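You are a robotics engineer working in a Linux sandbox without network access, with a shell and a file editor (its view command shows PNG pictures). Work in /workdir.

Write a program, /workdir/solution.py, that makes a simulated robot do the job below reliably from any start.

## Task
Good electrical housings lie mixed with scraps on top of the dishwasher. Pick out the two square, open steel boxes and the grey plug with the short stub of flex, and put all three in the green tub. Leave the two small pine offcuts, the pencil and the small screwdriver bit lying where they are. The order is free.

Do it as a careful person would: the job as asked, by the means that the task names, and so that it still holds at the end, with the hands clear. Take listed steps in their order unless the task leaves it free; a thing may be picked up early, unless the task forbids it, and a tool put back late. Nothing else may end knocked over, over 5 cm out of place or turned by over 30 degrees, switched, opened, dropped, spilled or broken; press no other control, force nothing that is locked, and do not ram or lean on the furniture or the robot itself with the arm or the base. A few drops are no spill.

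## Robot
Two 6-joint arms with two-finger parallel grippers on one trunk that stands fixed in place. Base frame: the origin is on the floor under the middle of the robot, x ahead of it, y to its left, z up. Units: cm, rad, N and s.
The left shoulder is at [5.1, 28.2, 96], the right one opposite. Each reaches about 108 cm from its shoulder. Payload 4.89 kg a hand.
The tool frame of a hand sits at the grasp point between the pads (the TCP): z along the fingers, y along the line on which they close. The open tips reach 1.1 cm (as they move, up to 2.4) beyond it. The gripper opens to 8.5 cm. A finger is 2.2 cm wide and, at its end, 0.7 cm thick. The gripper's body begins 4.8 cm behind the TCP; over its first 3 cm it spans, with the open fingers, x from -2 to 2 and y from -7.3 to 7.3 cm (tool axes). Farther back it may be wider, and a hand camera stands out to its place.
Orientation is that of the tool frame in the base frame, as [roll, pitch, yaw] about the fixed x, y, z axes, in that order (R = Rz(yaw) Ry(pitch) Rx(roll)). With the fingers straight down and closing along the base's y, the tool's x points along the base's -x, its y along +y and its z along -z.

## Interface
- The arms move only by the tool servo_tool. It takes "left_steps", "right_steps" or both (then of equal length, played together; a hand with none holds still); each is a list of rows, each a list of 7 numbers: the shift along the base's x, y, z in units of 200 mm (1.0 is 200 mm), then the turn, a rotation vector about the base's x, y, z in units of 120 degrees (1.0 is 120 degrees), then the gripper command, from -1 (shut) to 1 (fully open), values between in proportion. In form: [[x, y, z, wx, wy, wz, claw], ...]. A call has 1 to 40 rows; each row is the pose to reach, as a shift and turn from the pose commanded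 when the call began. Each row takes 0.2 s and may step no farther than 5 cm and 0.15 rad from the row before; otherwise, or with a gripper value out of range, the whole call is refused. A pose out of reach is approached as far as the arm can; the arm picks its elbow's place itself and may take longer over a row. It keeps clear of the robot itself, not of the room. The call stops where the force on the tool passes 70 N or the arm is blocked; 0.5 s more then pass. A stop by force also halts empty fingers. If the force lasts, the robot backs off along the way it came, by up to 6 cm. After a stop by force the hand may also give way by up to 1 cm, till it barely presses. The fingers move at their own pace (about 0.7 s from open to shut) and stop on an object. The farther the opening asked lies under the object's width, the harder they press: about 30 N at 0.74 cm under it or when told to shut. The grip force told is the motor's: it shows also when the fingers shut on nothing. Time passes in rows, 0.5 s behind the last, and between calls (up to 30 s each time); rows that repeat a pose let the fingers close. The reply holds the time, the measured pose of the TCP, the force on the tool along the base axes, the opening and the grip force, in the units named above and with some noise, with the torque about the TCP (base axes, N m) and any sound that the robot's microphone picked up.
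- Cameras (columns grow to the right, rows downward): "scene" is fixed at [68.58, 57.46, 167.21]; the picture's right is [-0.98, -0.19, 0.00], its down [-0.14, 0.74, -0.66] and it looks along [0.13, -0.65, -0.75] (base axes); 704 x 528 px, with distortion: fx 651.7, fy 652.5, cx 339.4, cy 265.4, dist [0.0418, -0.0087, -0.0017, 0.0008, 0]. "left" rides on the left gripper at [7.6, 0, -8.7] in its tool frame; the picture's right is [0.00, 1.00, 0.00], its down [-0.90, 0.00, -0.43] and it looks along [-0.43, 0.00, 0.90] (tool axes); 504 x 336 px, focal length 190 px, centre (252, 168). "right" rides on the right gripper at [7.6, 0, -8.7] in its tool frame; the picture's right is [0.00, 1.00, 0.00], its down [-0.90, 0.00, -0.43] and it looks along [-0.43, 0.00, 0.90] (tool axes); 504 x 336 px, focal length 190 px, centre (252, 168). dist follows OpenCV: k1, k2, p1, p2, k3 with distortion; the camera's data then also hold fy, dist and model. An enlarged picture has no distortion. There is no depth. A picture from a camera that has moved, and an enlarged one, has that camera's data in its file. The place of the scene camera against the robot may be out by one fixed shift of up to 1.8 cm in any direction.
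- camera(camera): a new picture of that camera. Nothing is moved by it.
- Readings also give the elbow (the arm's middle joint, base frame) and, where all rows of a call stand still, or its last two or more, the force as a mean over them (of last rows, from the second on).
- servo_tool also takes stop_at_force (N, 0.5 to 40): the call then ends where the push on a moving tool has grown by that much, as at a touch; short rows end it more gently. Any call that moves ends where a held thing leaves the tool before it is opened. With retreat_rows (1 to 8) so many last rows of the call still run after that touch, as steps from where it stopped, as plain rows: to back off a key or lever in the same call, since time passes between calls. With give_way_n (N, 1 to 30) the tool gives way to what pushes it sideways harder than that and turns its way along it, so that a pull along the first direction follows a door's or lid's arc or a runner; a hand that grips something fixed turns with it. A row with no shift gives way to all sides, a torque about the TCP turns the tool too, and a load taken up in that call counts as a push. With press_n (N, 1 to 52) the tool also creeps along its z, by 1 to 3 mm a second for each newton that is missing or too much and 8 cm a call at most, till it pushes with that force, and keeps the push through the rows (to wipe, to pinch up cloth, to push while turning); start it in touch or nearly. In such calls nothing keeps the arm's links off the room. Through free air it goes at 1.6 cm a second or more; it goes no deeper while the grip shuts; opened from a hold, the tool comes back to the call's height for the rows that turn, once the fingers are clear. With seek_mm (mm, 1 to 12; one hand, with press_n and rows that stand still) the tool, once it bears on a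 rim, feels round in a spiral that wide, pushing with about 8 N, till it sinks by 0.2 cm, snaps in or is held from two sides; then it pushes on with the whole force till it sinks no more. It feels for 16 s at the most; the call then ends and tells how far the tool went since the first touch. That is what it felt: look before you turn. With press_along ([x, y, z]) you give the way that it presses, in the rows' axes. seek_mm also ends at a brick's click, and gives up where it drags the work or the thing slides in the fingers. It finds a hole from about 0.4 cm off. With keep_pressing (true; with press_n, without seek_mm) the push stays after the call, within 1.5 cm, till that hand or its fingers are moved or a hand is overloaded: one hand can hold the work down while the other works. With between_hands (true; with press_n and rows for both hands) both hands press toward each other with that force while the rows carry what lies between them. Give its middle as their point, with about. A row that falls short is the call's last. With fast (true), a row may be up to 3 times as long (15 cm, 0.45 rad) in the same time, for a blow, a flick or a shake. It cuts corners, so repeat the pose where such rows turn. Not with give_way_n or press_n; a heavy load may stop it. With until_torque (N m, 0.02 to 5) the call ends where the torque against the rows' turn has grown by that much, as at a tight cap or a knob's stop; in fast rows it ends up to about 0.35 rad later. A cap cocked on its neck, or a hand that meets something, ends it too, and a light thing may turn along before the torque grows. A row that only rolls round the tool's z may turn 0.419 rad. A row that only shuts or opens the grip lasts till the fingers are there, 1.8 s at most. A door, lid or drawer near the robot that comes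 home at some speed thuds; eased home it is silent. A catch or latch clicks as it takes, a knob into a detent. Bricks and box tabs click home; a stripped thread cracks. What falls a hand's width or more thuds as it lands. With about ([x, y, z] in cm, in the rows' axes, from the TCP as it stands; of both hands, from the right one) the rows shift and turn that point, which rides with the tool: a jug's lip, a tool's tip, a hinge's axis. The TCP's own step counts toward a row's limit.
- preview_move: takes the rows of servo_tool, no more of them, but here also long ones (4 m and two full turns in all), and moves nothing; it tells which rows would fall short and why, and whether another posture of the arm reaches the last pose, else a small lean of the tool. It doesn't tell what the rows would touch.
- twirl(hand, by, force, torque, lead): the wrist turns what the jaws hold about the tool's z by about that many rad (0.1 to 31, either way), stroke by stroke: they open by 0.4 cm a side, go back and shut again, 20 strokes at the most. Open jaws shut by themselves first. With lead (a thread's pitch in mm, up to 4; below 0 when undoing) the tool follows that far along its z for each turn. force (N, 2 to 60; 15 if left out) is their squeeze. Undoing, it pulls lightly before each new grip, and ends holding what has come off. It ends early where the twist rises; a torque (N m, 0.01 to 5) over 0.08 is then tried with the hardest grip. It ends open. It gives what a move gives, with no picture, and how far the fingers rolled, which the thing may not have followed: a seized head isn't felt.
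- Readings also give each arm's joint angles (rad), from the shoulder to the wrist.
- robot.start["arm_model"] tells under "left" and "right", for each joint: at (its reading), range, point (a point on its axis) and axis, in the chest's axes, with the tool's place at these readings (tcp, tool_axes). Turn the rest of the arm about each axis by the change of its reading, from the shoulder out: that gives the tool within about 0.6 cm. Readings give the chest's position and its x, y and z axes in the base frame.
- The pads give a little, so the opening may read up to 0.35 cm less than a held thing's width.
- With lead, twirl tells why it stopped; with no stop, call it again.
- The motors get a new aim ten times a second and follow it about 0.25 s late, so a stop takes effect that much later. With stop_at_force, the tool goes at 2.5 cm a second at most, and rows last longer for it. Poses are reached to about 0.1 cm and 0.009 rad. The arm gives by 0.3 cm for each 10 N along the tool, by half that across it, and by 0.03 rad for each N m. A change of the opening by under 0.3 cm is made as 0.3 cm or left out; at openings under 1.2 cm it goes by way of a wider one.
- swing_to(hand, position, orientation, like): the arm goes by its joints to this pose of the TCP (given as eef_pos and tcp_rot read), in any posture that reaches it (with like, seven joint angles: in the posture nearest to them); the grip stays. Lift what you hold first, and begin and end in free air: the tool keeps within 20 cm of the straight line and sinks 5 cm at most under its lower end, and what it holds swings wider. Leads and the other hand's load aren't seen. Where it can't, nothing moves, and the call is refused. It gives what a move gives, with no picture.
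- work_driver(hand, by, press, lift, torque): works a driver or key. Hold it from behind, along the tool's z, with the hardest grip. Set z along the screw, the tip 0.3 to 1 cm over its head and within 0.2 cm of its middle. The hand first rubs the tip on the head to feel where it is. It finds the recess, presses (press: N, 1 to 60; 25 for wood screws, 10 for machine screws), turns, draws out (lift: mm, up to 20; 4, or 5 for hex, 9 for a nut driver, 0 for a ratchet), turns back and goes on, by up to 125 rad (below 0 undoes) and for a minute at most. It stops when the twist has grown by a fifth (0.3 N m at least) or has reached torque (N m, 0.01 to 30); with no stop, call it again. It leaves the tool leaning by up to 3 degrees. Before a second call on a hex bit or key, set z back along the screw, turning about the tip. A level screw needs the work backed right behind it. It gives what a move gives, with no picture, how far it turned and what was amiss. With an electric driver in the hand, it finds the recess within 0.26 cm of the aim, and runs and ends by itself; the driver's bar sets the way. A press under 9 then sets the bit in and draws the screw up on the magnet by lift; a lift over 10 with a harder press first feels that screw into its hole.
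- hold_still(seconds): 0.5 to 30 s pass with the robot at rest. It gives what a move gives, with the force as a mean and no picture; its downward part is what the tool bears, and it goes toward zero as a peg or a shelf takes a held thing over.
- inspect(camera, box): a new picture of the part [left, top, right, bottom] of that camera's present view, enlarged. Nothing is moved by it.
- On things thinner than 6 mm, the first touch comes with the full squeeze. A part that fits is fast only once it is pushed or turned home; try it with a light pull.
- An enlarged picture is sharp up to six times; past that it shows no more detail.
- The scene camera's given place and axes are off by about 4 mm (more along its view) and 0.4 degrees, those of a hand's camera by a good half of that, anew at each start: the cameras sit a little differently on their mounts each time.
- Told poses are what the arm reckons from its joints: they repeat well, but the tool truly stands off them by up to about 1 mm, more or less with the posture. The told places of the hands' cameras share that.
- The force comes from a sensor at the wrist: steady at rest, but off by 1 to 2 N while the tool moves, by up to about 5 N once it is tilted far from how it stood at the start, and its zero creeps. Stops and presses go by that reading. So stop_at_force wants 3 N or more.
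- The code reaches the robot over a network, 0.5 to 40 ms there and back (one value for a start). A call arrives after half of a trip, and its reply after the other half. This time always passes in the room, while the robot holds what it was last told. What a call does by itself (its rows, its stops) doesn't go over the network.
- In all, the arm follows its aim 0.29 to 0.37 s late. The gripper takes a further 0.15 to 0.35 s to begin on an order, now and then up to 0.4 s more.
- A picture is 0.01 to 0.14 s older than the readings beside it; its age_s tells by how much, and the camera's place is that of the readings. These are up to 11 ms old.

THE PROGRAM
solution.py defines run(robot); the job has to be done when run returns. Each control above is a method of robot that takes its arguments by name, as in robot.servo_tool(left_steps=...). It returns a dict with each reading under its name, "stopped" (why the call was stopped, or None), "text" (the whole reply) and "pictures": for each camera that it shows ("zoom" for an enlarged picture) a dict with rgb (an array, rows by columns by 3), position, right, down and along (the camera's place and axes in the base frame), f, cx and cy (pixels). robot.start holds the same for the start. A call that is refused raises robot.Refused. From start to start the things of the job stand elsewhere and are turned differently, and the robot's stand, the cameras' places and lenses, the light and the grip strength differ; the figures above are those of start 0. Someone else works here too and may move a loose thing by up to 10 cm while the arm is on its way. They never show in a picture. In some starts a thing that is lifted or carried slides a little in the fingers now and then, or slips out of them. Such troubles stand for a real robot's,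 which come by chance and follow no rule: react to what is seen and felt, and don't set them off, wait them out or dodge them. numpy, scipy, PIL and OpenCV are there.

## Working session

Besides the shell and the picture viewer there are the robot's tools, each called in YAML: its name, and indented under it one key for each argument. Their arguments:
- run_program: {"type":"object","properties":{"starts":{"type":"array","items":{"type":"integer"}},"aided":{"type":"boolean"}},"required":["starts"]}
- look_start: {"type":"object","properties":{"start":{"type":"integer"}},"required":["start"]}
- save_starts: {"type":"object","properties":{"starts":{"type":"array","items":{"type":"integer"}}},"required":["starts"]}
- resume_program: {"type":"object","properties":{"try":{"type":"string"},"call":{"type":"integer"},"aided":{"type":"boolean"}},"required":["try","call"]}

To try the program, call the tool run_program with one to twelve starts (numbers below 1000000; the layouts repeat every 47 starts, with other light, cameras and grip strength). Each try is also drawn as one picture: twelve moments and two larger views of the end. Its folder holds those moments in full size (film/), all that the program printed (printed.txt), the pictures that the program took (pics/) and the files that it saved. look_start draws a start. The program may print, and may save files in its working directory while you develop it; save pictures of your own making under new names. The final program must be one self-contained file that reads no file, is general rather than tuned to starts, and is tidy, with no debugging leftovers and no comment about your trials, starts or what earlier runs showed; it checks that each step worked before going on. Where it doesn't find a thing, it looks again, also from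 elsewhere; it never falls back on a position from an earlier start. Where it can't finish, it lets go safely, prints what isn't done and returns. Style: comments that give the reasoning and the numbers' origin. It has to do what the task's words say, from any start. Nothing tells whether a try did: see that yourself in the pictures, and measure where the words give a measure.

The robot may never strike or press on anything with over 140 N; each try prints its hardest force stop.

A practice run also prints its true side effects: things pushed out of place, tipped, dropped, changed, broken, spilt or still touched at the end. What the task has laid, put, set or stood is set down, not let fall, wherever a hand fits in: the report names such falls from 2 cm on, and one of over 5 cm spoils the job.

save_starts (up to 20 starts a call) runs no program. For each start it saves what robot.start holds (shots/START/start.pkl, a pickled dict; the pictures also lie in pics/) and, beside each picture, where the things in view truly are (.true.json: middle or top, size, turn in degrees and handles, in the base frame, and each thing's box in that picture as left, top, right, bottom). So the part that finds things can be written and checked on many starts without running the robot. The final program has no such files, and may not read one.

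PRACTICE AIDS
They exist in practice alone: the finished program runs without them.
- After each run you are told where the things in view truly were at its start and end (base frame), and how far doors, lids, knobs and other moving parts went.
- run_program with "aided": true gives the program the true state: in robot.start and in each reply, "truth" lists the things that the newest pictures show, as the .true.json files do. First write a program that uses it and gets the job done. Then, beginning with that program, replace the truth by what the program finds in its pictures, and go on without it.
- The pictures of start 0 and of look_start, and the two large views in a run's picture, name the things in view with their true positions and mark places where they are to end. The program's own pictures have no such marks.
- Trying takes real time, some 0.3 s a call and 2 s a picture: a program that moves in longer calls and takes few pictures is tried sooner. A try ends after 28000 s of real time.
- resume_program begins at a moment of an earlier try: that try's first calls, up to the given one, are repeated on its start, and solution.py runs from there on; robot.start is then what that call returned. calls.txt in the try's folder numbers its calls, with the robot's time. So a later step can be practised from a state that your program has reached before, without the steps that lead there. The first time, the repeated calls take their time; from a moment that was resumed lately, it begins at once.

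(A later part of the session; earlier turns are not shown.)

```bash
                        LUG_WIDTH, 3.4, 1.0, 40)
    spans = [grip''')
s=s.replace("PLUG_HALF, PLUG_HEIGHT","LUG_WIDTH = 1.1                     # of a screw lug, with the wall that it stands on\nPLUG_HALF, PLUG_HEIGHT",1)
open(p,'w').write(s)
p='/workdir/src/c_vision.py'; s=open(p).read()
s=s[:s.index('def tub_inside(view, tub):')]+'''def tub_contents(view, tub):
    """The red in the tub's inside, which has next to none of its own, and what lies there."""
    half = (5 * (TUB_HALF - TUB_WALL)).astype(int)
    frame = tub @ pose(z=TUB_WALL + BOX_HEIGHT)
    colours = blur(view.flatten(view.picture["rgb"].astype(np.float32), frame, half, 5), 1.5)
    seen = view.flatten(view.open, frame, half, 5) > 0.99
    grey = seen & (colours[..., 0] > 0.65 * (colours[..., 1] + 8))
    # A box's rim mirrors the green, so the box is wider than its grey patch.
    solids = patches(ndimage.binary_dilation(grey, iterations=2), 5, TUB_WALL + BOX_HEIGHT)
    return np.log(15 + seen * colours[..., 0]), solids
'''
s=s.replace('''    print("  tub misfit", round(best.fun, 2))\n''','').replace("best.fun < 0.25","best.fun < 0.35")
open(p,'w').write(s)
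E
cat > dev/build.sh <<'E'
cd /workdir; cat src/*.py > dev/sol.py
if [ "$1" = final ]; then grep -v '# DEBUG$' dev/sol.py > solution.py; else cp dev/sol.py solution.py; fi
E
bash dev/build.sh
cat > dev/mc.py <<'E'
# offline: how often has a thing at a random pose some grip?
from p1 import *
rng=np.random.default_rng(int(sys.argv[1])); bad=0; n=0; hist=collections.Counter()
class H: 
    def __init__(s,a): s.arm=a
for it in range(int(sys.argv[2])):
    tr=layout(rng.integers(20)); tub=tr['tub'][0]
    bay=pose(rng.choice([66.5,71.5]),rng.choice([3.5,-1.5,-6.5]),TOP)
    if Room(furniture(bay),.1).lift(tub,tub_corners())>.1: continue
    J=Job.__new__(Job); J.bay,J.tub,J.things,J.scraps,J.contents,J.failures=bay,tub,[],[],[],collections.Counter()
    R=Room(J.solids()+[apply(tub,tub_corners())],.1)
    for name in KINDS:
        k=KINDS[name][0]
        while 1:
            fr=bay@pose(rng.uniform(0,46),rng.uniform(-30,28),rz=rng.uniform(0,360))
            if R.lift(fr,np.vstack(k.parts))<=.01: break
        t=Thing(k,fr,1); c=min(J.best_grip(H(a),t)[1] for a in BASE); hist[name,min(int(c),6) if c<99 else 'none']+=1
        if c>99: print(name,np.round(np.linalg.inv(bay)@fr[:,3])[:2],np.round(fr[:2,3]),'tub',np.round(np.linalg.inv(tub)@fr[:,3])[:2],flush=True)
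print(sorted(hist.items(),key=str))
E
cd dev; sed -i "s/tool,c=lowest_release('left',k,g,tub,Room(sol,.6),.6,keep); res/tool=lowest_release('left',k,g,tub,Room(sol,.6),keep); c=apply(tool@np.linalg.inv(g.tool),[k.parts[0].mean(0)])[0,2]-83.35; res/; s#f'shots/#f'/workdir/shots/#" p1.py; export OMP_NUM_THREADS=1; (python p1.py 0 2 4 6 12 13 19 > s1.txt 2>&1 & python mc.py 0 250 > s2.txt 2>&1; wait); cat s1.txt s2.txt
```

```text
0 [102.  17.] r 99 yaw -7 0
    box 1.9 1.9 xy +3.1,-0.5 h 1.9 tilt 38 yaw 90 lean 38 tw 90 2.4s
    box 3.2 3.1 xy -0.4,+0.7 h 3.1 tilt 30 yaw 85 lean 30 tw -93 2.7s
    plug 6.7 7.2 xy +3.5,+1.0 h 7.2 tilt 36 yaw -91 lean 36 tw -86 3.4s
2 [100.  16.] r 97 yaw 29 0
    box 2.0 1.9 xy +2.9,+0.3 h 1.9 tilt 36 yaw 89 lean 36 tw -56 2.3s
    box 3.9 4.0 xy -1.7,+0.1 h 3.9 tilt 21 yaw 87 lean 21 tw 125 2.5s
    plug 4.3 4.5 xy +1.4,+0.8 h 4.9 tilt 21 yaw -89 lean 21 tw -52 2.5s
4 [104.  17.] r 101 yaw 174 0
    box 1.9 2.0 xy -1.8,+0.6 h 1.9 tilt 40 yaw -90 lean 40 tw 91 1.5s
    box 5.3 5.3 xy -0.8,-0.0 h 5.3 tilt 38 yaw -92 lean 38 tw -91 1.4s
    plug 9.2 9.2 xy -4.0,-1.6 h 9.7 tilt 41 yaw 88 lean 41 tw 93 2.1s
6 [101.  20.] r 98 yaw 26 0
    box 1.9 1.6 xy -2.4,+0.0 h 1.6 tilt 20 yaw 87 lean 20 tw -61 1.9s
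    box 5.2 5.2 xy -3.0,+0.0 h 5.2 tilt 23 yaw 87 lean 23 tw 118 2.5s
    plug 4.7 4.8 xy +1.4,+0.8 h 5.2 tilt 23 yaw -89 lean 23 tw -57 3.0s
12 [106.  17.] r 103 yaw 15 0
    box 4.2 2.8 xy +1.2,-0.0 h 2.8 tilt 42 yaw 90 lean 42 tw -66 2.5s
    box 6.1 6.1 xy +0.7,+0.0 h 6.1 tilt 41 yaw 80 lean 41 tw 105 2.2s
    plug 8.5 8.4 xy +3.7,+1.1 h 8.9 tilt 43 yaw -95 lean 43 tw 115 2.6s
13 [98.  7.] r 98 yaw 84 0
    box 1.9 2.3 xy +3.4,-0.6 h 1.9 tilt 20 yaw -89 lean 20 tw 7 2.0s
    box 4.9 4.7 xy -2.4,-0.2 h 4.7 tilt 21 yaw 90 lean 21 tw 6 1.6s
    plug 4.4 5.2 xy +1.5,-0.3 h 5.0 tilt 26 yaw -92 lean 26 tw 6 2.0s
19 [102.  15.] r 100 yaw -90 0
    box 2.3 4.7 xy -1.7,+0.6 h 2.3 tilt 28 yaw 95 lean 28 tw 10 2.0s
    box 5.1 5.2 xy -3.3,+0.2 h 5.1 tilt 24 yaw 93 lean 24 tw 10 2.4s
    plug 5.6 5.5 xy +1.4,+1.4 h 6.0 tilt 27 yaw -91 lean 27 tw 6 2.3s
box [42.  5.] [113.   4.] tub [-11.  14.]
box [38. -6.] [109.  -7.] tub [ 14. -18.]
plug [40.  7.] [111.  10.] tub [16. -1.]
plug [35.  3.] [107.   7.] tub [ 12. -10.]
plug [ 28. -26.] [100. -27.] tub [-17. -41.]
box [34.  0.] [105.   4.] tub [  5. -13.]
box [38. -7.] [109.  -3.] tub [18.  7.]
box [36. 20.] [107.  24.] tub [12.  8.]
box [37. -4.] [109.  -0.] tub [-15. -12.]
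box [41.  3.] [112.  -3.] tub [-13. -19.]
plug [32. -4.] [99. -0.] tub [10. 13.]
box [41. 20.] [113.  23.] tub [13.  7.]
plug [ 28. -25.] [ 99. -26.] tub [-10. -38.]
plug [38. 20.] [110.  13.] tub [  7. -11.]
plug [40. -1.] [107.  -2.] tub [  7. -19.]
plug [ 39. -15.] [110. -11.] tub [19. 26.]
box [ 40. -10.] [112.  -6.] tub [ 17. -22.]
plug [40.  0.] [111.   4.] tub [ 16. -13.]
box [39.  5.] [106.   3.] tub [-11.  -9.]
box [32. 15.] [103.  13.] tub [-4. 15.]
box [ 42. -21.] [113. -18.] tub [ -4. -36.]
box [40.  8.] [112.   7.] tub [  1. -14.]
box [ 38. -11.] [110. -13.] tub [-32.  10.]
box [36. -2.] [108.   1.] tub [  7. -15.]
box [36. 11.] [108.   9.] tub [-18.  -7.]
box [ 41. -11.] [107.  -7.] tub [-6. 23.]
box [34. 14.] [100.   7.] tub [ 3. 13.]
box [39. -2.] [110.   2.] tub [ 7. 24.]
plug [ 37. -23.] [103. -19.] tub [-33.  -3.]
plug [ 37. -16.] [108. -12.] tub [  8. -29.]
plug [26. -8.] [93. -5.] tub [-15.   0.]
box [40. 23.] [106.  27.] tub [-18.  17.]
plug [ 41. -10.] [107.  -7.] tub [21.  5.]
box [33. 19.] [99. 23.] tub [13. -6.]
plug [39. -8.] [106.  -9.] tub [13. -8.]
plug [ 39. -20.] [106. -17.] tub [-3. 34.]
box [41.  2.] [113.  -5.] tub [20. -3.]
plug [30. 17.] [101.  10.] tub [ 8. 11.]
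plug [ 42. -22.] [109. -28.] tub [ 14. -39.]
box [ 42. -14.] [113. -10.] tub [25. 11.]
box [41. -9.] [112. -10.] tub [18. 28.]
plug [38. 12.] [110.  11.] tub [-2. 23.]
plug [ 42. -22.] [113. -18.] tub [-13.  34.]
box [40. -6.] [111.  -2.] tub [20. 17.]
plug [38. 14.] [109.  18.] tub [-0. 18.]
plug [40. -8.] [106.  -4.] tub [19.  4.]
plug [42.  6.] [113.   9.] tub [  4. -15.]
plug [36. 14.] [103.  13.] tub [  3. -10.]
box [ 35. -10.] [107.  -7.] tub [-13. -10.]
plug [42. -3.] [113. -10.] tub [17. 29.]
plug [ 38. -23.] [109. -25.] tub [  9. -42.]
[(('box', 'none'), 26), (('box', 0), 100), (('box', 1), 27), (('box', 2), 7), (('box', 3), 6), (('box', 5), 2), (('box', 6), 2), (('plug', 'none'), 25), (('plug', 0), 76), (('plug', 1), 28), (('plug', 2), 8), (('plug', 3), 11), (('plug', 4), 14), (('plug', 5), 7), (('plug', 6), 1)]
```

run_program:
  starts: [1,2,3,4,5,6]

```text
start 1: the program ran to its end; ended at 293 s after 117 calls; force stops 0; side effects: none; picture: runs/013_start1/film.png
truly, at the start (base frame, cm): single steel back box middle [76.1, 11.7, 82.9], turned 22.0 degrees; green tub middle [93.1, 10.0, 88.4], turned 91.0 degrees; single steel back box middle [86.1, -19.7, 82.9], turned 101.0 degrees; plug with a flex stub middle [76.2, -21.5, 82.4], turned 10.0 degrees
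truly, at the end (base frame, cm): single steel back box middle [90.5, 9.3, 83.3], turned 180.0 degrees; green tub middle [90.3, 5.7, 88.4], turned 90.0 degrees; single steel back box middle [91.0, 8.3, 86.8], turned 180.0 degrees; plug with a flex stub middle [90.5, 3.5, 89.7], turned 4.0 degrees
truly, parts that move: built-in dishwasher program dial turns from 0 (shut) to 240 (open) degrees: 0 at the start, 0 to 0 on the way, 0 at the end; top peninsula drawer slides from 0 (shut) to 400 (open) mm: 0 at the start, 0 to 0 on the way, 0 at the end
  tub [93.2  9.8] 0.05
  found box [(0.83, 76.0, 12.0), (0.65, 86.0, -20.0)]
  found plug [(0.63, 74.0, -18.0)]
  tub [93.3  9.7] 0.02
  inside 0 0
fetch box left True 0.02
  close box 0.93 [75.9 11.2] [0.5 1. ] tub 0.51
Looking again, as the tub is not where it stood.
  tub [90.3  5.5] 0.05
  found box [(0.82, 76.0, 12.0), (0.64, 86.0, -20.0)]
  found plug [(0.62, 74.0, -18.0)]
fetch box left True 0.07
  close box 0.9 [76.4 11.9] [0.5 1. ] tub 0.17
  shut 0.29 16.4 [0.3, 0.6, 0.4]
  tub [90.   5.4] 0.03
  entry True 0.2 0.6
  in tub lowest -0.0 short 0.0 False [90.  6. 86.  0. -4. -0.] [0.1, 0.2, -0.3]
  tub [90.3  5.4] 0.05
  inside 1 64.28
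The box is in the tub.
fetch box left True 1.52
  close box 0.93 [ 85.9 -19.5] [0.1 1. ] tub 0.0
  shut 0.29 16.8 [1.0, -0.4, 2.8]
  tub [89.9  5.4] 0.04
  entry True 0.4 0.5
  in tub lowest 3.5 short -0.0 False [ 90.   5.  90.   0. -23.   0.] [0.6, -0.4, -1.0]
  tub [90.3  5.4] 0.07
  inside 1 32.88
The box is in the tub.
fetch plug left True 0.52
  close plug 0.89 [ 74.6 -18.6] [0.5 4. ] tub 0.05
  shut 4.99 20.8 [0.4, 0.5, 0.1]
  slip [ 75. -19.  86.] [ 75. -19.  93.] 0.32 stopped in row 4 (left hand): the held thing left the tool; the commanded pose is now the measured one None
Looking again, as the plug slipped from the left hand.
  tub [90.2  5.5] 0.11
  found box [(0.21, 70.0, -1.0), (0.18, 75.0, -17.0)]
  found plug [(0.68, 75.0, -19.0)]
fetch plug left True 0.52
  close plug 0.86 [ 74.6 -19.1] [0.5 0. ] tub 0.05
  shut 5.04 20.8 [0.5, 0.6, 2.3]
  slip [ 75. -19.  86.] [ 75. -19.  97.] 1.36 stopped in row 6 (left hand): the held thing left the tool; the commanded pose is now the measured one None
Looking again, as the plug slipped from the left hand.
  tub [90.3  5.7] 0.09
  found box [(0.32, 69.0, -2.0), (0.2, 72.0, -3.0)]
  found plug [(0.63, 75.0, -20.0)]
fetch plug left True 0.51
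  close plug 0.85 [ 74.6 -20.1] [0.5 2. ] tub 0.03
  shut 4.99 21.1 [0.7, 0.3, 0.1]
  tub [90.   5.4] 0.08
  entry True 0.4 1.5
  in tub lowest 2.7 short 4.1 True [90.  7. 88.  8. -8.  4.] [0.6, 1.0, 0.5]
  tub [90.3  5.3] 0.09
  inside 1 37.16
The plug is in the tub.
  tub [90.3  5.5] 0.12
  found box [(0.21, 70.0, -1.0), (0.14, 85.0, -7.0)]
  found plug [(0.33, 99.0, 26.0)]
Both boxes and the plug are in the tub.

start 2: the program ran to its end; ended at 222 s after 82 calls; force stops 0; side effects: none; picture: runs/013_start2/film.png
truly, at the start (base frame, cm): single steel back box middle [78.2, 21.2, 82.9], turned 21.0 degrees; green tub middle [99.7, 15.9, 88.4], turned 29.0 degrees; single steel back box middle [99.2, -13.2, 82.9], turned -13.0 degrees; plug with a flex stub middle [71.4, -12.3, 82.4], turned -147.0 degrees
truly, at the end (base frame, cm): single steel back box middle [103.2, 17.1, 83.3], turned -66.0 degrees; green tub middle [99.6, 15.8, 88.4], turned 29.0 degrees; single steel back box middle [95.7, 14.9, 84.9], turned -64.0 degrees; plug with a flex stub middle [100.4, 15.0, 86.7], turned -74.0 degrees
truly, parts that move: built-in dishwasher program dial turns from 0 (shut) to 240 (open) degrees: 0 at the start, 0 to 0 on the way, 0 at the end; built-in dishwasher door turns from 0 (shut) to 88 (open) degrees: -0 at the start, -0 to -0 on the way, -0 at the end
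  tub [99.9 16. ] 0.07
  found box [(0.81, 78.0, 21.0), (0.67, 99.0, -13.0)]
  found plug [(0.78, 74.0, -14.0)]
  tub [99.6 16.1] 0.02
  inside 0 0
fetch box left True 0.01
  close box 0.94 [78.2 21.1] [0.4 1. ] tub 0.12
  shut 0.27 30.0 [0.0, 0.1, 0.4]
  tub [99.6 15.7] 0.06
  entry True 0.4 0.1
  in tub lowest 1.0 short 0.0 False [ 99.  16.  88. -14. -14. -62.] [-0.3, -0.6, -1.2]
  tub [99.6 16.1] 0.06
  inside 1 60.32
The box is in the tub.
fetch box right False 1.01
  close box 0.93 [ 99.5 -12.9] [0.2 1. ] tub 0.0
  shut 0.27 30.3 [-0.3, 2.2, 0.8]
  laid [74.8 15. ] 0.04 [-0.2, 1.2, 1.4]
fetch box left True 0.0
  close box 0.91 [74.4 14.8] [0.4 1. ] tub 0.34
  shut 0.27 29.9 [-0.5, 0.1, 0.3]
  tub [99.6 15.7] 0.09
  entry True 0.4 0.2
  in tub lowest 1.0 short 0.7 True [100.  18.  89.   1. -22. -62.] [-0.3, -0.3, 0.3]
  tub [99.4 16. ] 0.13
  inside 3 26.6
The box is in the tub.
fetch plug left True 0.03
  close plug 0.93 [ 74.3 -14.6] [0.5 2. ] tub 0.0
  shut 5.03 34.6 [-0.2, -0.4, 0.4]
  tub [99.4 16. ] 0.12
  entry True 0.0 0.2
  in tub lowest 3.5 short 1.8 True [100.  17.  89.  -9. -17. 120.] [-0.1, -0.2, 0.1]
  tub [99.5 16. ] 0.13
  inside 2 4.64
The plug is in the tub.
  tub [99.8 16. ] 0.1
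  found box [(0.18, 77.0, 2.0), (0.16, 74.0, 3.0)]
  found plug [(0.29, 100.0, 26.0)]
Both boxes and the plug are in the tub.

start 3: the program ran to its end; ended at 213 s after 81 calls; force stops 0; side effects: none; picture: runs/013_start3/film.png
truly, at the start (base frame, cm): single steel back box middle [74.9, 24.1, 82.9], turned -125.0 degrees; green tub middle [91.9, 15.2, 88.4], turned -82.0 degrees; single steel back box middle [91.1, -20.0, 82.9], turned -167.0 degrees; plug with a flex stub middle [73.5, -17.8, 82.4], turned 5.0 degrees
truly, at the end (base frame, cm): single steel back box middle [92.1, 10.8, 83.3], turned -172.0 degrees; green tub middle [91.9, 15.2, 88.4], turned -82.0 degrees; single steel back box middle [91.6, 18.1, 85.0], turned 8.0 degrees; plug with a flex stub middle [92.7, 12.6, 88.0], turned 19.0 degrees
truly, parts that move: built-in dishwasher program dial turns from 0 (shut) to 240 (open) degrees: 0 at the start, 0 to 0 on the way, 0 at the end; top peninsula drawer slides from 0 (shut) to 400 (open) mm: 0 at the start, 0 to 0 on the way, 0 at the end; built-in dishwasher door turns from 0 (shut) to 88 (open) degrees: -0 at the start, -0 to -0 on the way, -0 at the end
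  tub [92.2 15.2] 0.03
  found box [(0.89, 75.0, 24.0), (0.83, 91.0, -20.0)]
  found plug [(0.83, 72.0, -15.0)]
  tub [91.9 15.1] 0.03
  inside 0 0
fetch box left True 0.03
  close box 0.88 [74.8 23.9] [0.2 1. ] tub 0.1
  shut 0.3 21.1 [0.5, 0.1, 0.5]
  tub [92.1 15.2] 0.03
  entry True 0.2 1.4
  in tub lowest 0.0 short -0.0 False [91. 15. 86.  0. -1.  8.] [0.1, -0.4, -0.3]
  tub [92. 15.] 0.09
  inside 1 60.16
The box is in the tub.
fetch box right False 0.0
  close box 0.89 [ 90.8 -20. ] [0.4 1. ] tub 0.0
  shut 0.3 21.5 [-0.4, -0.2, 0.5]
  laid [74.8 13.8] 0.54 [-0.7, -0.5, -0.3]
fetch box left True 0.04
  close box 0.92 [74.8 14.1] [0.4 1. ] tub 0.03
  shut 0.3 21.2 [0.1, -0.1, 0.5]
  tub [92.  15.2] 0.09
  entry True 0.2 0.5
  in tub lowest 2.5 short 0.3 True [92. 15. 89. -9. -2.  7.] [0.2, 0.6, 0.9]
  tub [92. 15.] 0.13
  inside 2 17.68
The box is in the tub.
fetch plug left True 0.02
  close plug 0.91 [ 72.2 -14.5] [0. 1.] tub 0.0
  shut 5.03 25.8 [0.1, 0.1, 0.3]
  tub [92.  15.2] 0.1
  entry True 0.2 0.5
  in tub lowest 3.5 short 2.7 True [91. 16. 89.  6. -2. 18.] [-0.1, 0.0, 0.5]
  tub [92. 15.] 0.17
  inside 1 50.72
The plug is in the tub.
  tub [92.2 15.2] 0.08
  found box [(0.23, 70.0, 4.0), (0.15, 101.0, 31.0)]
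  found plug [(0.4, 100.0, 31.0)]
Both boxes and the plug are in the tub.

start 4: the program ran to its end; ended at 332 s after 140 calls; force stops 0; side effects: none; picture: runs/013_start4/film.png
truly, at the start (base frame, cm): single steel back box middle [85.9, 15.6, 82.9], turned 160.0 degrees; green tub middle [104.1, 16.8, 88.4], turned 174.0 degrees; single steel back box middle [94.2, -13.3, 82.9], turned -177.0 degrees; plug with a flex stub middle [79.1, -17.1, 82.4], turned -21.0 degrees
truly, at the end (base frame, cm): single steel back box middle [107.5, 16.8, 83.3], turned 85.0 degrees; green tub middle [104.1, 16.8, 88.4], turned 174.0 degrees; single steel back box middle [100.3, 18.8, 84.9], turned 174.0 degrees; plug with a flex stub middle [104.6, 17.7, 86.5], turned -119.0 degrees
truly, parts that move: built-in dishwasher program dial turns from 0 (shut) to 240 (open) degrees: 0 at the start, 0 to 0 on the way, 0 at the end; built-in dishwasher door turns from 0 (shut) to 88 (open) degrees: -0 at the start, -0 to -0 on the way, -0 at the end
  found box [(0.87, 94.0, -13.0), (0.83, 86.0, 16.0)]
  found plug [(0.78, 80.0, -13.0)]
fetch box left True 0.0
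  close box 0.93 [85.5 15.7] [0.4 0. ] tub 0.14
  shut 0.29 36.5 [0.0, 0.1, 0.0]
  slip [84. 12. 87.] [ 89.  13. 103.] 0.0 stopped in row 12 (left hand): the held thing left the tool; the commanded pose is now the measured one None
Looking again, as the box slipped from the left hand.
  tub [104.5  17. ] 0.06
  found box [(0.86, 94.0, -13.0), (0.81, 88.0, 16.0)]
  found plug [(0.8, 80.0, -13.0)]
fetch box left True 0.0
  close box 0.89 [87.5 16.3] [0.5 0. ] tub 0.08
  shut 0.29 36.2 [-0.1, 0.5, 0.1]
  tub [104.   17.1] 0.04
  entry True 0.5 2.2
  in tub lowest -0.0 short 0.1 False [108.  17.  89.  -6. -40. -97.] [-0.1, -1.1, 0.8]
  tub [104.1  16.9] 0.12
  inside 1 58.32
The box is in the tub.
fetch box right False 0.5
  close box 0.88 [ 94.4 -13.1] [0. 1.] tub 0.23
  shut 0.29 36.0 [-0.3, -0.3, -0.1]
  slip [ 94. -17.  87.] [ 92. -10.  89.] 0.0 stopped in row 5 (right hand): the held thing left the tool; the commanded pose is now the measured one None
Looking again, as the box slipped from the right hand.
  tub [104.4  16.9] 0.08
  found box [(0.86, 93.0, -11.0), (0.19, 79.0, -12.0)]
  found plug [(0.8, 79.0, -13.0)]
fetch box left True 1.51
  close box 0.91 [ 92.8 -11.3] [0.3 1. ] tub 0.05
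  shut 0.29 36.3 [-0.3, -0.3, -0.3]
  tub [104.3  16.8] 0.09
  entry True 0.2 3.0
  in tub lowest 5.4 short 0.0 False [101.  19.  94.  14. -28. -14.] [0.2, -0.5, -0.4]
  tub [104.5  16.9] 0.12
  inside 2 23.32
The box is in the tub.
fetch plug left True 1.1
  close plug 0.91 [ 79.3 -13.3] [0.2 0. ] tub 0.0
  shut 4.99 40.8 [0.4, -0.2, 2.0]
Looking again, as there is no clear way for the hand.
  slip [ 80. -13.  86.] [ 75. -10.  88.] 3.29 stopped in row 5 (left hand): the held thing left the tool; the commanded pose is now the measured one None
Looking again, as the plug slipped from the left hand.
  tub [104.4  17. ] 0.07
  found box [(0.21, 74.0, 1.0), (0.18, 71.0, 3.0)]
  found plug [(0.8, 77.0, -12.0)]
fetch plug left True 0.51
  close plug 0.91 [ 77.  -11.6] [0.3 0. ] tub 0.0
  shut 5.09 40.2 [-0.1, 0.0, -0.2]
  tub [103.9  17.1] 0.08
  entry True 0.5 1.7
  in tub lowest 4.7 short 1.8 True [107.  17.  94. -15. -39. -92.] [-1.1, -0.2, -0.1]
  tub [104.1  17. ] 0.17
  inside 1 4.36
The plug is in the tub.
  tub [104.4  16.9] 0.09
  found box [(0.18, 72.0, 3.0), (0.13, 85.0, -30.0)]
  found plug [(0.23, 100.0, 27.0)]
Both boxes and the plug are in the tub.

start 5: the program ran to its end; ended at 442 s after 192 calls; force stops 0; side effects: none; picture: runs/013_start5/film.png
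truly, at the start (base frame, cm): single steel back box middle [72.4, 16.2, 82.9], turned -9.0 degrees; green tub middle [88.6, 13.3, 88.4], turned 146.0 degrees; single steel back box middle [92.1, -23.5, 82.9], turned -75.0 degrees; plug with a flex stub middle [72.8, -24.5, 82.4], turned 85.0 degrees
truly, at the end (base frame, cm): single steel back box middle [91.9, 11.0, 83.3], turned 57.0 degrees; green tub middle [88.5, 13.4, 88.4], turned 147.0 degrees; single steel back box middle [85.3, 14.8, 83.3], turned -122.0 degrees; plug with a flex stub middle [72.8, -24.5, 82.4], turned 85.0 degrees
truly, parts that move: built-in dishwasher program dial turns from 0 (shut) to 240 (open) degrees: 0 at the start, 0 to 0 on the way, 0 at the end; built-in dishwasher door turns from 0 (shut) to 88 (open) degrees: -0 at the start, -0 to -0 on the way, -0 at the end
3, 69.0, -24.0), (0.21, 70.0, -0.0)]
  found box [(0.35, 70.0, -26.0), (0.45, 69.0, -25.0)]
  found plug [(0.82, 70.0, -25.0)]
  tub [89.  13.4] 0.15
  inside 1 56.44
The box is in the tub.
fetch plug right False inf
Looking again, as no hand can grip the plug.
  tub [88.5 13.4] 0.1
  found box [(0.22, 69.0, -24.0), (0.2, 70.0, -1.0)]
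  found plug [(0.82, 70.0, -25.0)]
fetch plug right False inf
Looking again, as no hand can grip the plug.
  tub [88.7 13.4] 0.07
  found box [(0.2, 69.0, -1.0), (0.19, 68.0, -23.0)]
  found plug [(0.74, 69.0, -25.0)]
fetch plug right False inf
Looking again, as no hand can grip the plug.
  tub [88.6 13.5] 0.07
  found box [(0.21, 69.0, -1.0), (0.19, 68.0, -24.0)]
  found plug [(0.75, 70.0, -25.0)]
fetch plug right False inf
Looking again, as no hand can grip the plug.
  tub [88.4 13.4] 0.08
  found box [(0.21, 70.0, 0.0), (0.19, 69.0, -24.0)]
  found plug [(0.85, 70.0, -25.0)]
fetch plug right False inf
Looking again, as no hand can grip the plug.
  tub [88.4 13.4] 0.08
  found box [(0.2, 70.0, -0.0), (0.19, 71.0, -24.0)]
  found plug [(0.85, 70.0, -25.0)]
fetch plug right False inf
Looking again, as no hand can grip the plug.
  tub [88.5 13.4] 0.1
  found box [(0.2, 70.0, -0.0), (0.21, 69.0, -23.0)]
  found plug [(0.85, 70.0, -25.0)]
fetch plug right False inf
Looking again, as no hand can grip the plug.
  tub [88.5 13.4] 0.1
  found box [(0.22, 69.0, -24.0), (0.21, 70.0, -0.0)]
  found plug [(0.84, 70.0, -25.0)]
fetch plug right False inf
Looking again, as no hand can grip the plug.
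  tub [88.7 13.5] 0.07
  found box [(0.2, 69.0, -1.0), (0.19, 68.0, -23.0)]
  found plug [(0.74, 69.0, -25.0)]
fetch plug right False inf
Looking again, as no hand can grip the plug.
  tub [88.6 13.5] 0.07
  found box [(0.2, 69.0, -1.0), (0.19, 68.0, -24.0)]
  found plug [(0.73, 70.0, -25.0)]
fetch plug right False inf
Looking again, as no hand can grip the plug.
  tub [88.5 13.4] 0.08
  found box [(0.2, 70.0, -0.0), (0.19, 69.0, -24.0)]
  found plug [(0.84, 70.0, -25.0)]
fetch plug right False inf
Looking again, as no hand can grip the plug.
  tub [88.4 13.4] 0.08
  found box [(0.2, 70.0, -0.0), (0.18, 69.0, -24.0)]
  found plug [(0.85, 70.0, -25.0)]
fetch plug right False inf
Looking again, as no hand can grip the plug.
  tub [88.5 13.4] 0.1
  found box [(0.22, 69.0, -23.0), (0.2, 70.0, -0.0)]
  found plug [(0.85, 70.0, -25.0)]
fetch plug right False inf
Looking again, as no hand can grip the plug.
Not done. Not known to be in the tub: plug.

start 6: the program ran to its end; ended at 255 s after 94 calls; force stops 0; side effects: none; picture: runs/013_start6/film.png
truly, at the start (base frame, cm): single steel back box middle [80.3, 24.9, 82.9], turned -146.0 degrees; green tub middle [101.4, 19.7, 88.4], turned 26.0 degrees; single steel back box middle [91.1, -15.7, 82.9], turned -131.0 degrees; plug with a flex stub middle [74.3, -12.1, 82.4], turned 43.0 degrees
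truly, at the end (base frame, cm): single steel back box middle [104.8, 21.9, 83.3], turned 116.0 degrees; green tub middle [101.4, 19.7, 88.4], turned 26.0 degrees; single steel back box middle [97.1, 19.5, 83.3], turned 115.0 degrees; plug with a flex stub middle [101.4, 20.5, 86.6], turned -65.0 degrees
truly, parts that move: built-in dishwasher program dial turns from 0 (shut) to 240 (open) degrees: 0 at the start, 0 to 0 on the way, 0 at the end; built-in dishwasher door turns from 0 (shut) to 88 (open) degrees: -0 at the start, -0 to -0 on the way, -0 at the end
  tub [102.   19.9] 0.07
  found box [(0.86, 91.0, -16.0), (0.86, 80.0, 25.0)]
  found plug [(0.78, 71.0, -10.0)]
  tub [101.5  19.9] 0.04
  inside 0 0
fetch box left True 0.02
  close box 0.87 [80.2 24.9] [0.3 1. ] tub 0.16
  shut 0.29 39.8 [0.1, 0.0, 0.5]
  tub [101.   19.7] 0.06
  entry True 0.5 1.4
  in tub lowest -0.0 short 0.4 True [105.  22.  89.  14. -34. -65.] [-0.7, 0.3, -0.4]
  tub [101.4  19.9] 0.09
  inside 1 46.44
The box is in the tub.
fetch box right False 0.02
  close box 0.88 [ 90.9 -16. ] [0.1 1. ] tub 0.0
  shut 0.29 39.2 [-0.2, 0.0, 0.5]
  laid [82.8  7.8] 1.31 [-0.4, -0.4, 1.5]
fetch box left True 0.03
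  close box 0.93 [82.6  8.1] [0.4 0. ] tub 0.3
  shut 0.29 39.6 [0.1, 0.0, 0.1]
  tub [98.2 21.1] 0.29
  entry True 3.5 89.3
  tub [101.6  19.9] 0.15
  tub [101.4  20. ] 0.1
  tub [101.5  19.9] 0.12
  entry True 0.1 0.4
  in tub lowest 1.0 short 2.1 True [103.  22.  90.  11. -26. 115.] [-1.3, -0.5, -0.4]
  tub [101.5  19.9] 0.17
  inside 2 59.08
The box is in the tub.
fetch plug left True 0.64
  close plug 0.85 [ 71.3 -10.2] [0.2 0. ] tub 0.0
  shut 4.99 42.9 [-0.2, -0.2, 0.1]
  tub [101.4  19.8] 0.11
  entry True 0.2 0.4
  in tub lowest 3.5 short 0.0 False [102.  21.  90. -11. -20. -62.] [-0.5, 0.1, -0.7]
  tub [101.4  20. ] 0.18
  inside 2 0.0
The plug is in the tub.
  tub [101.9  19.9] 0.09
  found box [(0.18, 70.0, 3.0), (0.12, 85.0, -5.0)]
  found plug [(0.27, 99.0, 31.0)]
Both boxes and the plug are in the tub.
```

```bash
cd /workdir; for d in runs/013_*; do echo "== $d"; grep -v "^  tub\|found" $d/printed.txt | cut -c1-170; done
```

```text
== runs/013_start1
  inside 0 0
fetch box left True 0.02
  close box 0.93 [75.9 11.2] [0.5 1. ] tub 0.51
Looking again, as the tub is not where it stood.
fetch box left True 0.07
  close box 0.9 [76.4 11.9] [0.5 1. ] tub 0.17
  shut 0.29 16.4 [0.3, 0.6, 0.4]
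  entry True 0.2 0.6
  in tub lowest -0.0 short 0.0 False [90.  6. 86.  0. -4. -0.] [0.1, 0.2, -0.3]
  inside 1 64.28
The box is in the tub.
fetch box left True 1.52
  close box 0.93 [ 85.9 -19.5] [0.1 1. ] tub 0.0
  shut 0.29 16.8 [1.0, -0.4, 2.8]
  entry True 0.4 0.5
  in tub lowest 3.5 short -0.0 False [ 90.   5.  90.   0. -23.   0.] [0.6, -0.4, -1.0]
  inside 1 32.88
The box is in the tub.
fetch plug left True 0.52
  close plug 0.89 [ 74.6 -18.6] [0.5 4. ] tub 0.05
  shut 4.99 20.8 [0.4, 0.5, 0.1]
  slip [ 75. -19.  86.] [ 75. -19.  93.] 0.32 stopped in row 4 (left hand): the held thing left the tool; the commanded pose is now the measured one None
Looking again, as the plug slipped from the left hand.
fetch plug left True 0.52
  close plug 0.86 [ 74.6 -19.1] [0.5 0. ] tub 0.05
  shut 5.04 20.8 [0.5, 0.6, 2.3]
  slip [ 75. -19.  86.] [ 75. -19.  97.] 1.36 stopped in row 6 (left hand): the held thing left the tool; the commanded pose is now the measured one None
Looking again, as the plug slipped from the left hand.
fetch plug left True 0.51
  close plug 0.85 [ 74.6 -20.1] [0.5 2. ] tub 0.03
  shut 4.99 21.1 [0.7, 0.3, 0.1]
  entry True 0.4 1.5
  in tub lowest 2.7 short 4.1 True [90.  7. 88.  8. -8.  4.] [0.6, 1.0, 0.5]
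  inside 1 37.16
The plug is in the tub.
Both boxes and the plug are in the tub.
== runs/013_start2
  inside 0 0
fetch box left True 0.01
  close box 0.94 [78.2 21.1] [0.4 1. ] tub 0.12
  shut 0.27 30.0 [0.0, 0.1, 0.4]
  entry True 0.4 0.1
  in tub lowest 1.0 short 0.0 False [ 99.  16.  88. -14. -14. -62.] [-0.3, -0.6, -1.2]
  inside 1 60.32
The box is in the tub.
fetch box right False 1.01
  close box 0.93 [ 99.5 -12.9] [0.2 1. ] tub 0.0
  shut 0.27 30.3 [-0.3, 2.2, 0.8]
  laid [74.8 15. ] 0.04 [-0.2, 1.2, 1.4]
fetch box left True 0.0
  close box 0.91 [74.4 14.8] [0.4 1. ] tub 0.34
  shut 0.27 29.9 [-0.5, 0.1, 0.3]
  entry True 0.4 0.2
  in tub lowest 1.0 short 0.7 True [100.  18.  89.   1. -22. -62.] [-0.3, -0.3, 0.3]
  inside 3 26.6
The box is in the tub.
fetch plug left True 0.03
  close plug 0.93 [ 74.3 -14.6] [0.5 2. ] tub 0.0
  shut 5.03 34.6 [-0.2, -0.4, 0.4]
  entry True 0.0 0.2
  in tub lowest 3.5 short 1.8 True [100.  17.  89.  -9. -17. 120.] [-0.1, -0.2, 0.1]
  inside 2 4.64
The plug is in the tub.
Both boxes and the plug are in the tub.
== runs/013_start3
  inside 0 0
fetch box left True 0.03
  close box 0.88 [74.8 23.9] [0.2 1. ] tub 0.1
  shut 0.3 21.1 [0.5, 0.1, 0.5]
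  entry True 0.2 1.4
  in tub lowest 0.0 short -0.0 False [91. 15. 86.  0. -1.  8.] [0.1, -0.4, -0.3]
  inside 1 60.16
The box is in the tub.
fetch box right False 0.0
  close box 0.89 [ 90.8 -20. ] [0.4 1. ] tub 0.0
  shut 0.3 21.5 [-0.4, -0.2, 0.5]
  laid [74.8 13.8] 0.54 [-0.7, -0.5, -0.3]
fetch box left True 0.04
  close box 0.92 [74.8 14.1] [0.4 1. ] tub 0.03
  shut 0.3 21.2 [0.1, -0.1, 0.5]
  entry True 0.2 0.5
  in tub lowest 2.5 short 0.3 True [92. 15. 89. -9. -2.  7.] [0.2, 0.6, 0.9]
  inside 2 17.68
The box is in the tub.
fetch plug left True 0.02
  close plug 0.91 [ 72.2 -14.5] [0. 1.] tub 0.0
  shut 5.03 25.8 [0.1, 0.1, 0.3]
  entry True 0.2 0.5
  in tub lowest 3.5 short 2.7 True [91. 16. 89.  6. -2. 18.] [-0.1, 0.0, 0.5]
  inside 1 50.72
The plug is in the tub.
Both boxes and the plug are in the tub.
== runs/013_start4
  inside 0 0
fetch box left True 0.0
  close box 0.91 [85.6 15.7] [0.5 3. ] tub 0.14
  shut 0.29 36.0 [-0.7, 0.3, -0.3]
  slip [85. 12. 85.] [84. 12. 87.] 0.0 stopped in row 6 (left hand): the held thing left the tool; the commanded pose is now the measured one None
Looking again, as the box slipped from the left hand.
fetch box left True 0.0
  close box 0.93 [85.5 15.7] [0.4 0. ] tub 0.14
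  shut 0.29 36.5 [0.0, 0.1, 0.0]
  slip [84. 12. 87.] [ 89.  13. 103.] 0.0 stopped in row 12 (left hand): the held thing left the tool; the commanded pose is now the measured one None
Looking again, as the box slipped from the left hand.
fetch box left True 0.0
  close box 0.89 [87.5 16.3] [0.5 0. ] tub 0.08
  shut 0.29 36.2 [-0.1, 0.5, 0.1]
  entry True 0.5 2.2
  in tub lowest -0.0 short 0.1 False [108.  17.  89.  -6. -40. -97.] [-0.1, -1.1, 0.8]
  inside 1 58.32
The box is in the tub.
fetch box right False 0.5
  close box 0.88 [ 94.4 -13.1] [0. 1.] tub 0.23
  shut 0.29 36.0 [-0.3, -0.3, -0.1]
  slip [ 94. -17.  87.] [ 92. -10.  89.] 0.0 stopped in row 5 (right hand): the held thing left the tool; the commanded pose is now the measured one None
Looking again, as the box slipped from the right hand.
fetch box left True 1.51
  close box 0.91 [ 92.8 -11.3] [0.3 1. ] tub 0.05
  shut 0.29 36.3 [-0.3, -0.3, -0.3]
  entry True 0.2 3.0
  in tub lowest 5.4 short 0.0 False [101.  19.  94.  14. -28. -14.] [0.2, -0.5, -0.4]
  inside 2 23.32
The box is in the tub.
fetch plug left True 1.1
  close plug 0.91 [ 79.3 -13.3] [0.2 0. ] tub 0.0
  shut 4.99 40.8 [0.4, -0.2, 2.0]
Looking again, as there is no clear way for the hand.
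  slip [ 80. -13.  86.] [ 75. -10.  88.] 3.29 stopped in row 5 (left hand): the held thing left the tool; the commanded pose is now the measured one None
Looking again, as the plug slipped from the left hand.
fetch plug left True 0.51
  close plug 0.91 [ 77.  -11.6] [0.3 0. ] tub 0.0
  shut 5.09 40.2 [-0.1, 0.0, -0.2]
  entry True 0.5 1.7
  in tub lowest 4.7 short 1.8 True [107.  17.  94. -15. -39. -92.] [-1.1, -0.2, -0.1]
  inside 1 4.36
The plug is in the tub.
Both boxes and the plug are in the tub.
== runs/013_start5
  inside 0 0
fetch box left True 0.0
  close box 0.88 [72.4 16.2] [0.1 1. ] tub 0.02
  shut 0.29 29.7 [0.0, -0.5, 1.1]
  entry True 0.1 1.1
  in tub lowest -0.0 short 1.1 True [89. 13. 86.  1. -1. 56.] [0.1, 0.2, 1.2]
  inside 1 59.8
The box is in the tub.
fetch box right False 0.04
  close box 0.9 [ 92.1 -23.1] [0.5 0. ] tub 0.0
  shut 0.29 30.3 [0.2, 0.0, 1.3]
  laid [ 73.2 -11.2] 0.02 [-0.1, 0.8, 0.7]
fetch box left True 0.01
  close box 0.88 [ 73.6 -11.4] [0.3 1. ] tub 0.13
  shut 0.29 30.3 [0.1, 0.0, 0.9]
  entry True 1.0 0.8
  entry True 1.0 0.3
  slip [ 90.  15. 104.] [ 90.  14. 104.] 0.0 stopped in row 10 (left hand): the held thing left the tool; the commanded pose is now the measured one None
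Looking again, as the box slipped from the left hand.
  inside 1 56.44
The box is in the tub.
fetch plug right False inf
Looking again, as no hand can grip the plug.
fetch plug right False inf
Looking again, as no hand can grip the plug.
fetch plug right False inf
Looking again, as no hand can grip the plug.
fetch plug right False inf
Looking again, as no hand can grip the plug.
fetch plug right False inf
Looking again, as no hand can grip the plug.
fetch plug right False inf
Looking again, as no hand can grip the plug.
fetch plug right False inf
Looking again, as no hand can grip the plug.
fetch plug right False inf
Looking again, as no hand can grip the plug.
fetch plug right False inf
Looking again, as no hand can grip the plug.
fetch plug right False inf
Looking again, as no hand can grip the plug.
fetch plug right False inf
Looking again, as no hand can grip the plug.
fetch plug right False inf
Looking again, as no hand can grip the plug.
fetch plug right False inf
Looking again, as no hand can grip the plug.
Not done. Not known to be in the tub: plug.
== runs/013_start6
  inside 0 0
fetch box left True 0.02
  close box 0.87 [80.2 24.9] [0.3 1. ] tub 0.16
  shut 0.29 39.8 [0.1, 0.0, 0.5]
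  entry True 0.5 1.4
  in tub lowest -0.0 short 0.4 True [105.  22.  89.  14. -34. -65.] [-0.7, 0.3, -0.4]
  inside 1 46.44
The box is in the tub.
fetch box right False 0.02
  close box 0.88 [ 90.9 -16. ] [0.1 1. ] tub 0.0
  shut 0.29 39.2 [-0.2, 0.0, 0.5]
  laid [82.8  7.8] 1.31 [-0.4, -0.4, 1.5]
fetch box left True 0.03
  close box 0.93 [82.6  8.1] [0.4 0. ] tub 0.3
  shut 0.29 39.6 [0.1, 0.0, 0.1]
  entry True 3.5 89.3
  entry True 0.1 0.4
  in tub lowest 1.0 short 2.1 True [103.  22.  90.  11. -26. 115.] [-1.3, -0.5, -0.4]
  inside 2 59.08
The box is in the tub.
fetch plug left True 0.64
  close plug 0.85 [ 71.3 -10.2] [0.2 0. ] tub 0.0
  shut 4.99 42.9 [-0.2, -0.2, 0.1]
  entry True 0.2 0.4
  in tub lowest 3.5 short 0.0 False [102.  21.  90. -11. -20. -62.] [-0.5, 0.1, -0.7]
  inside 2 0.0
The plug is in the tub.
Both boxes and the plug are in the tub.
```

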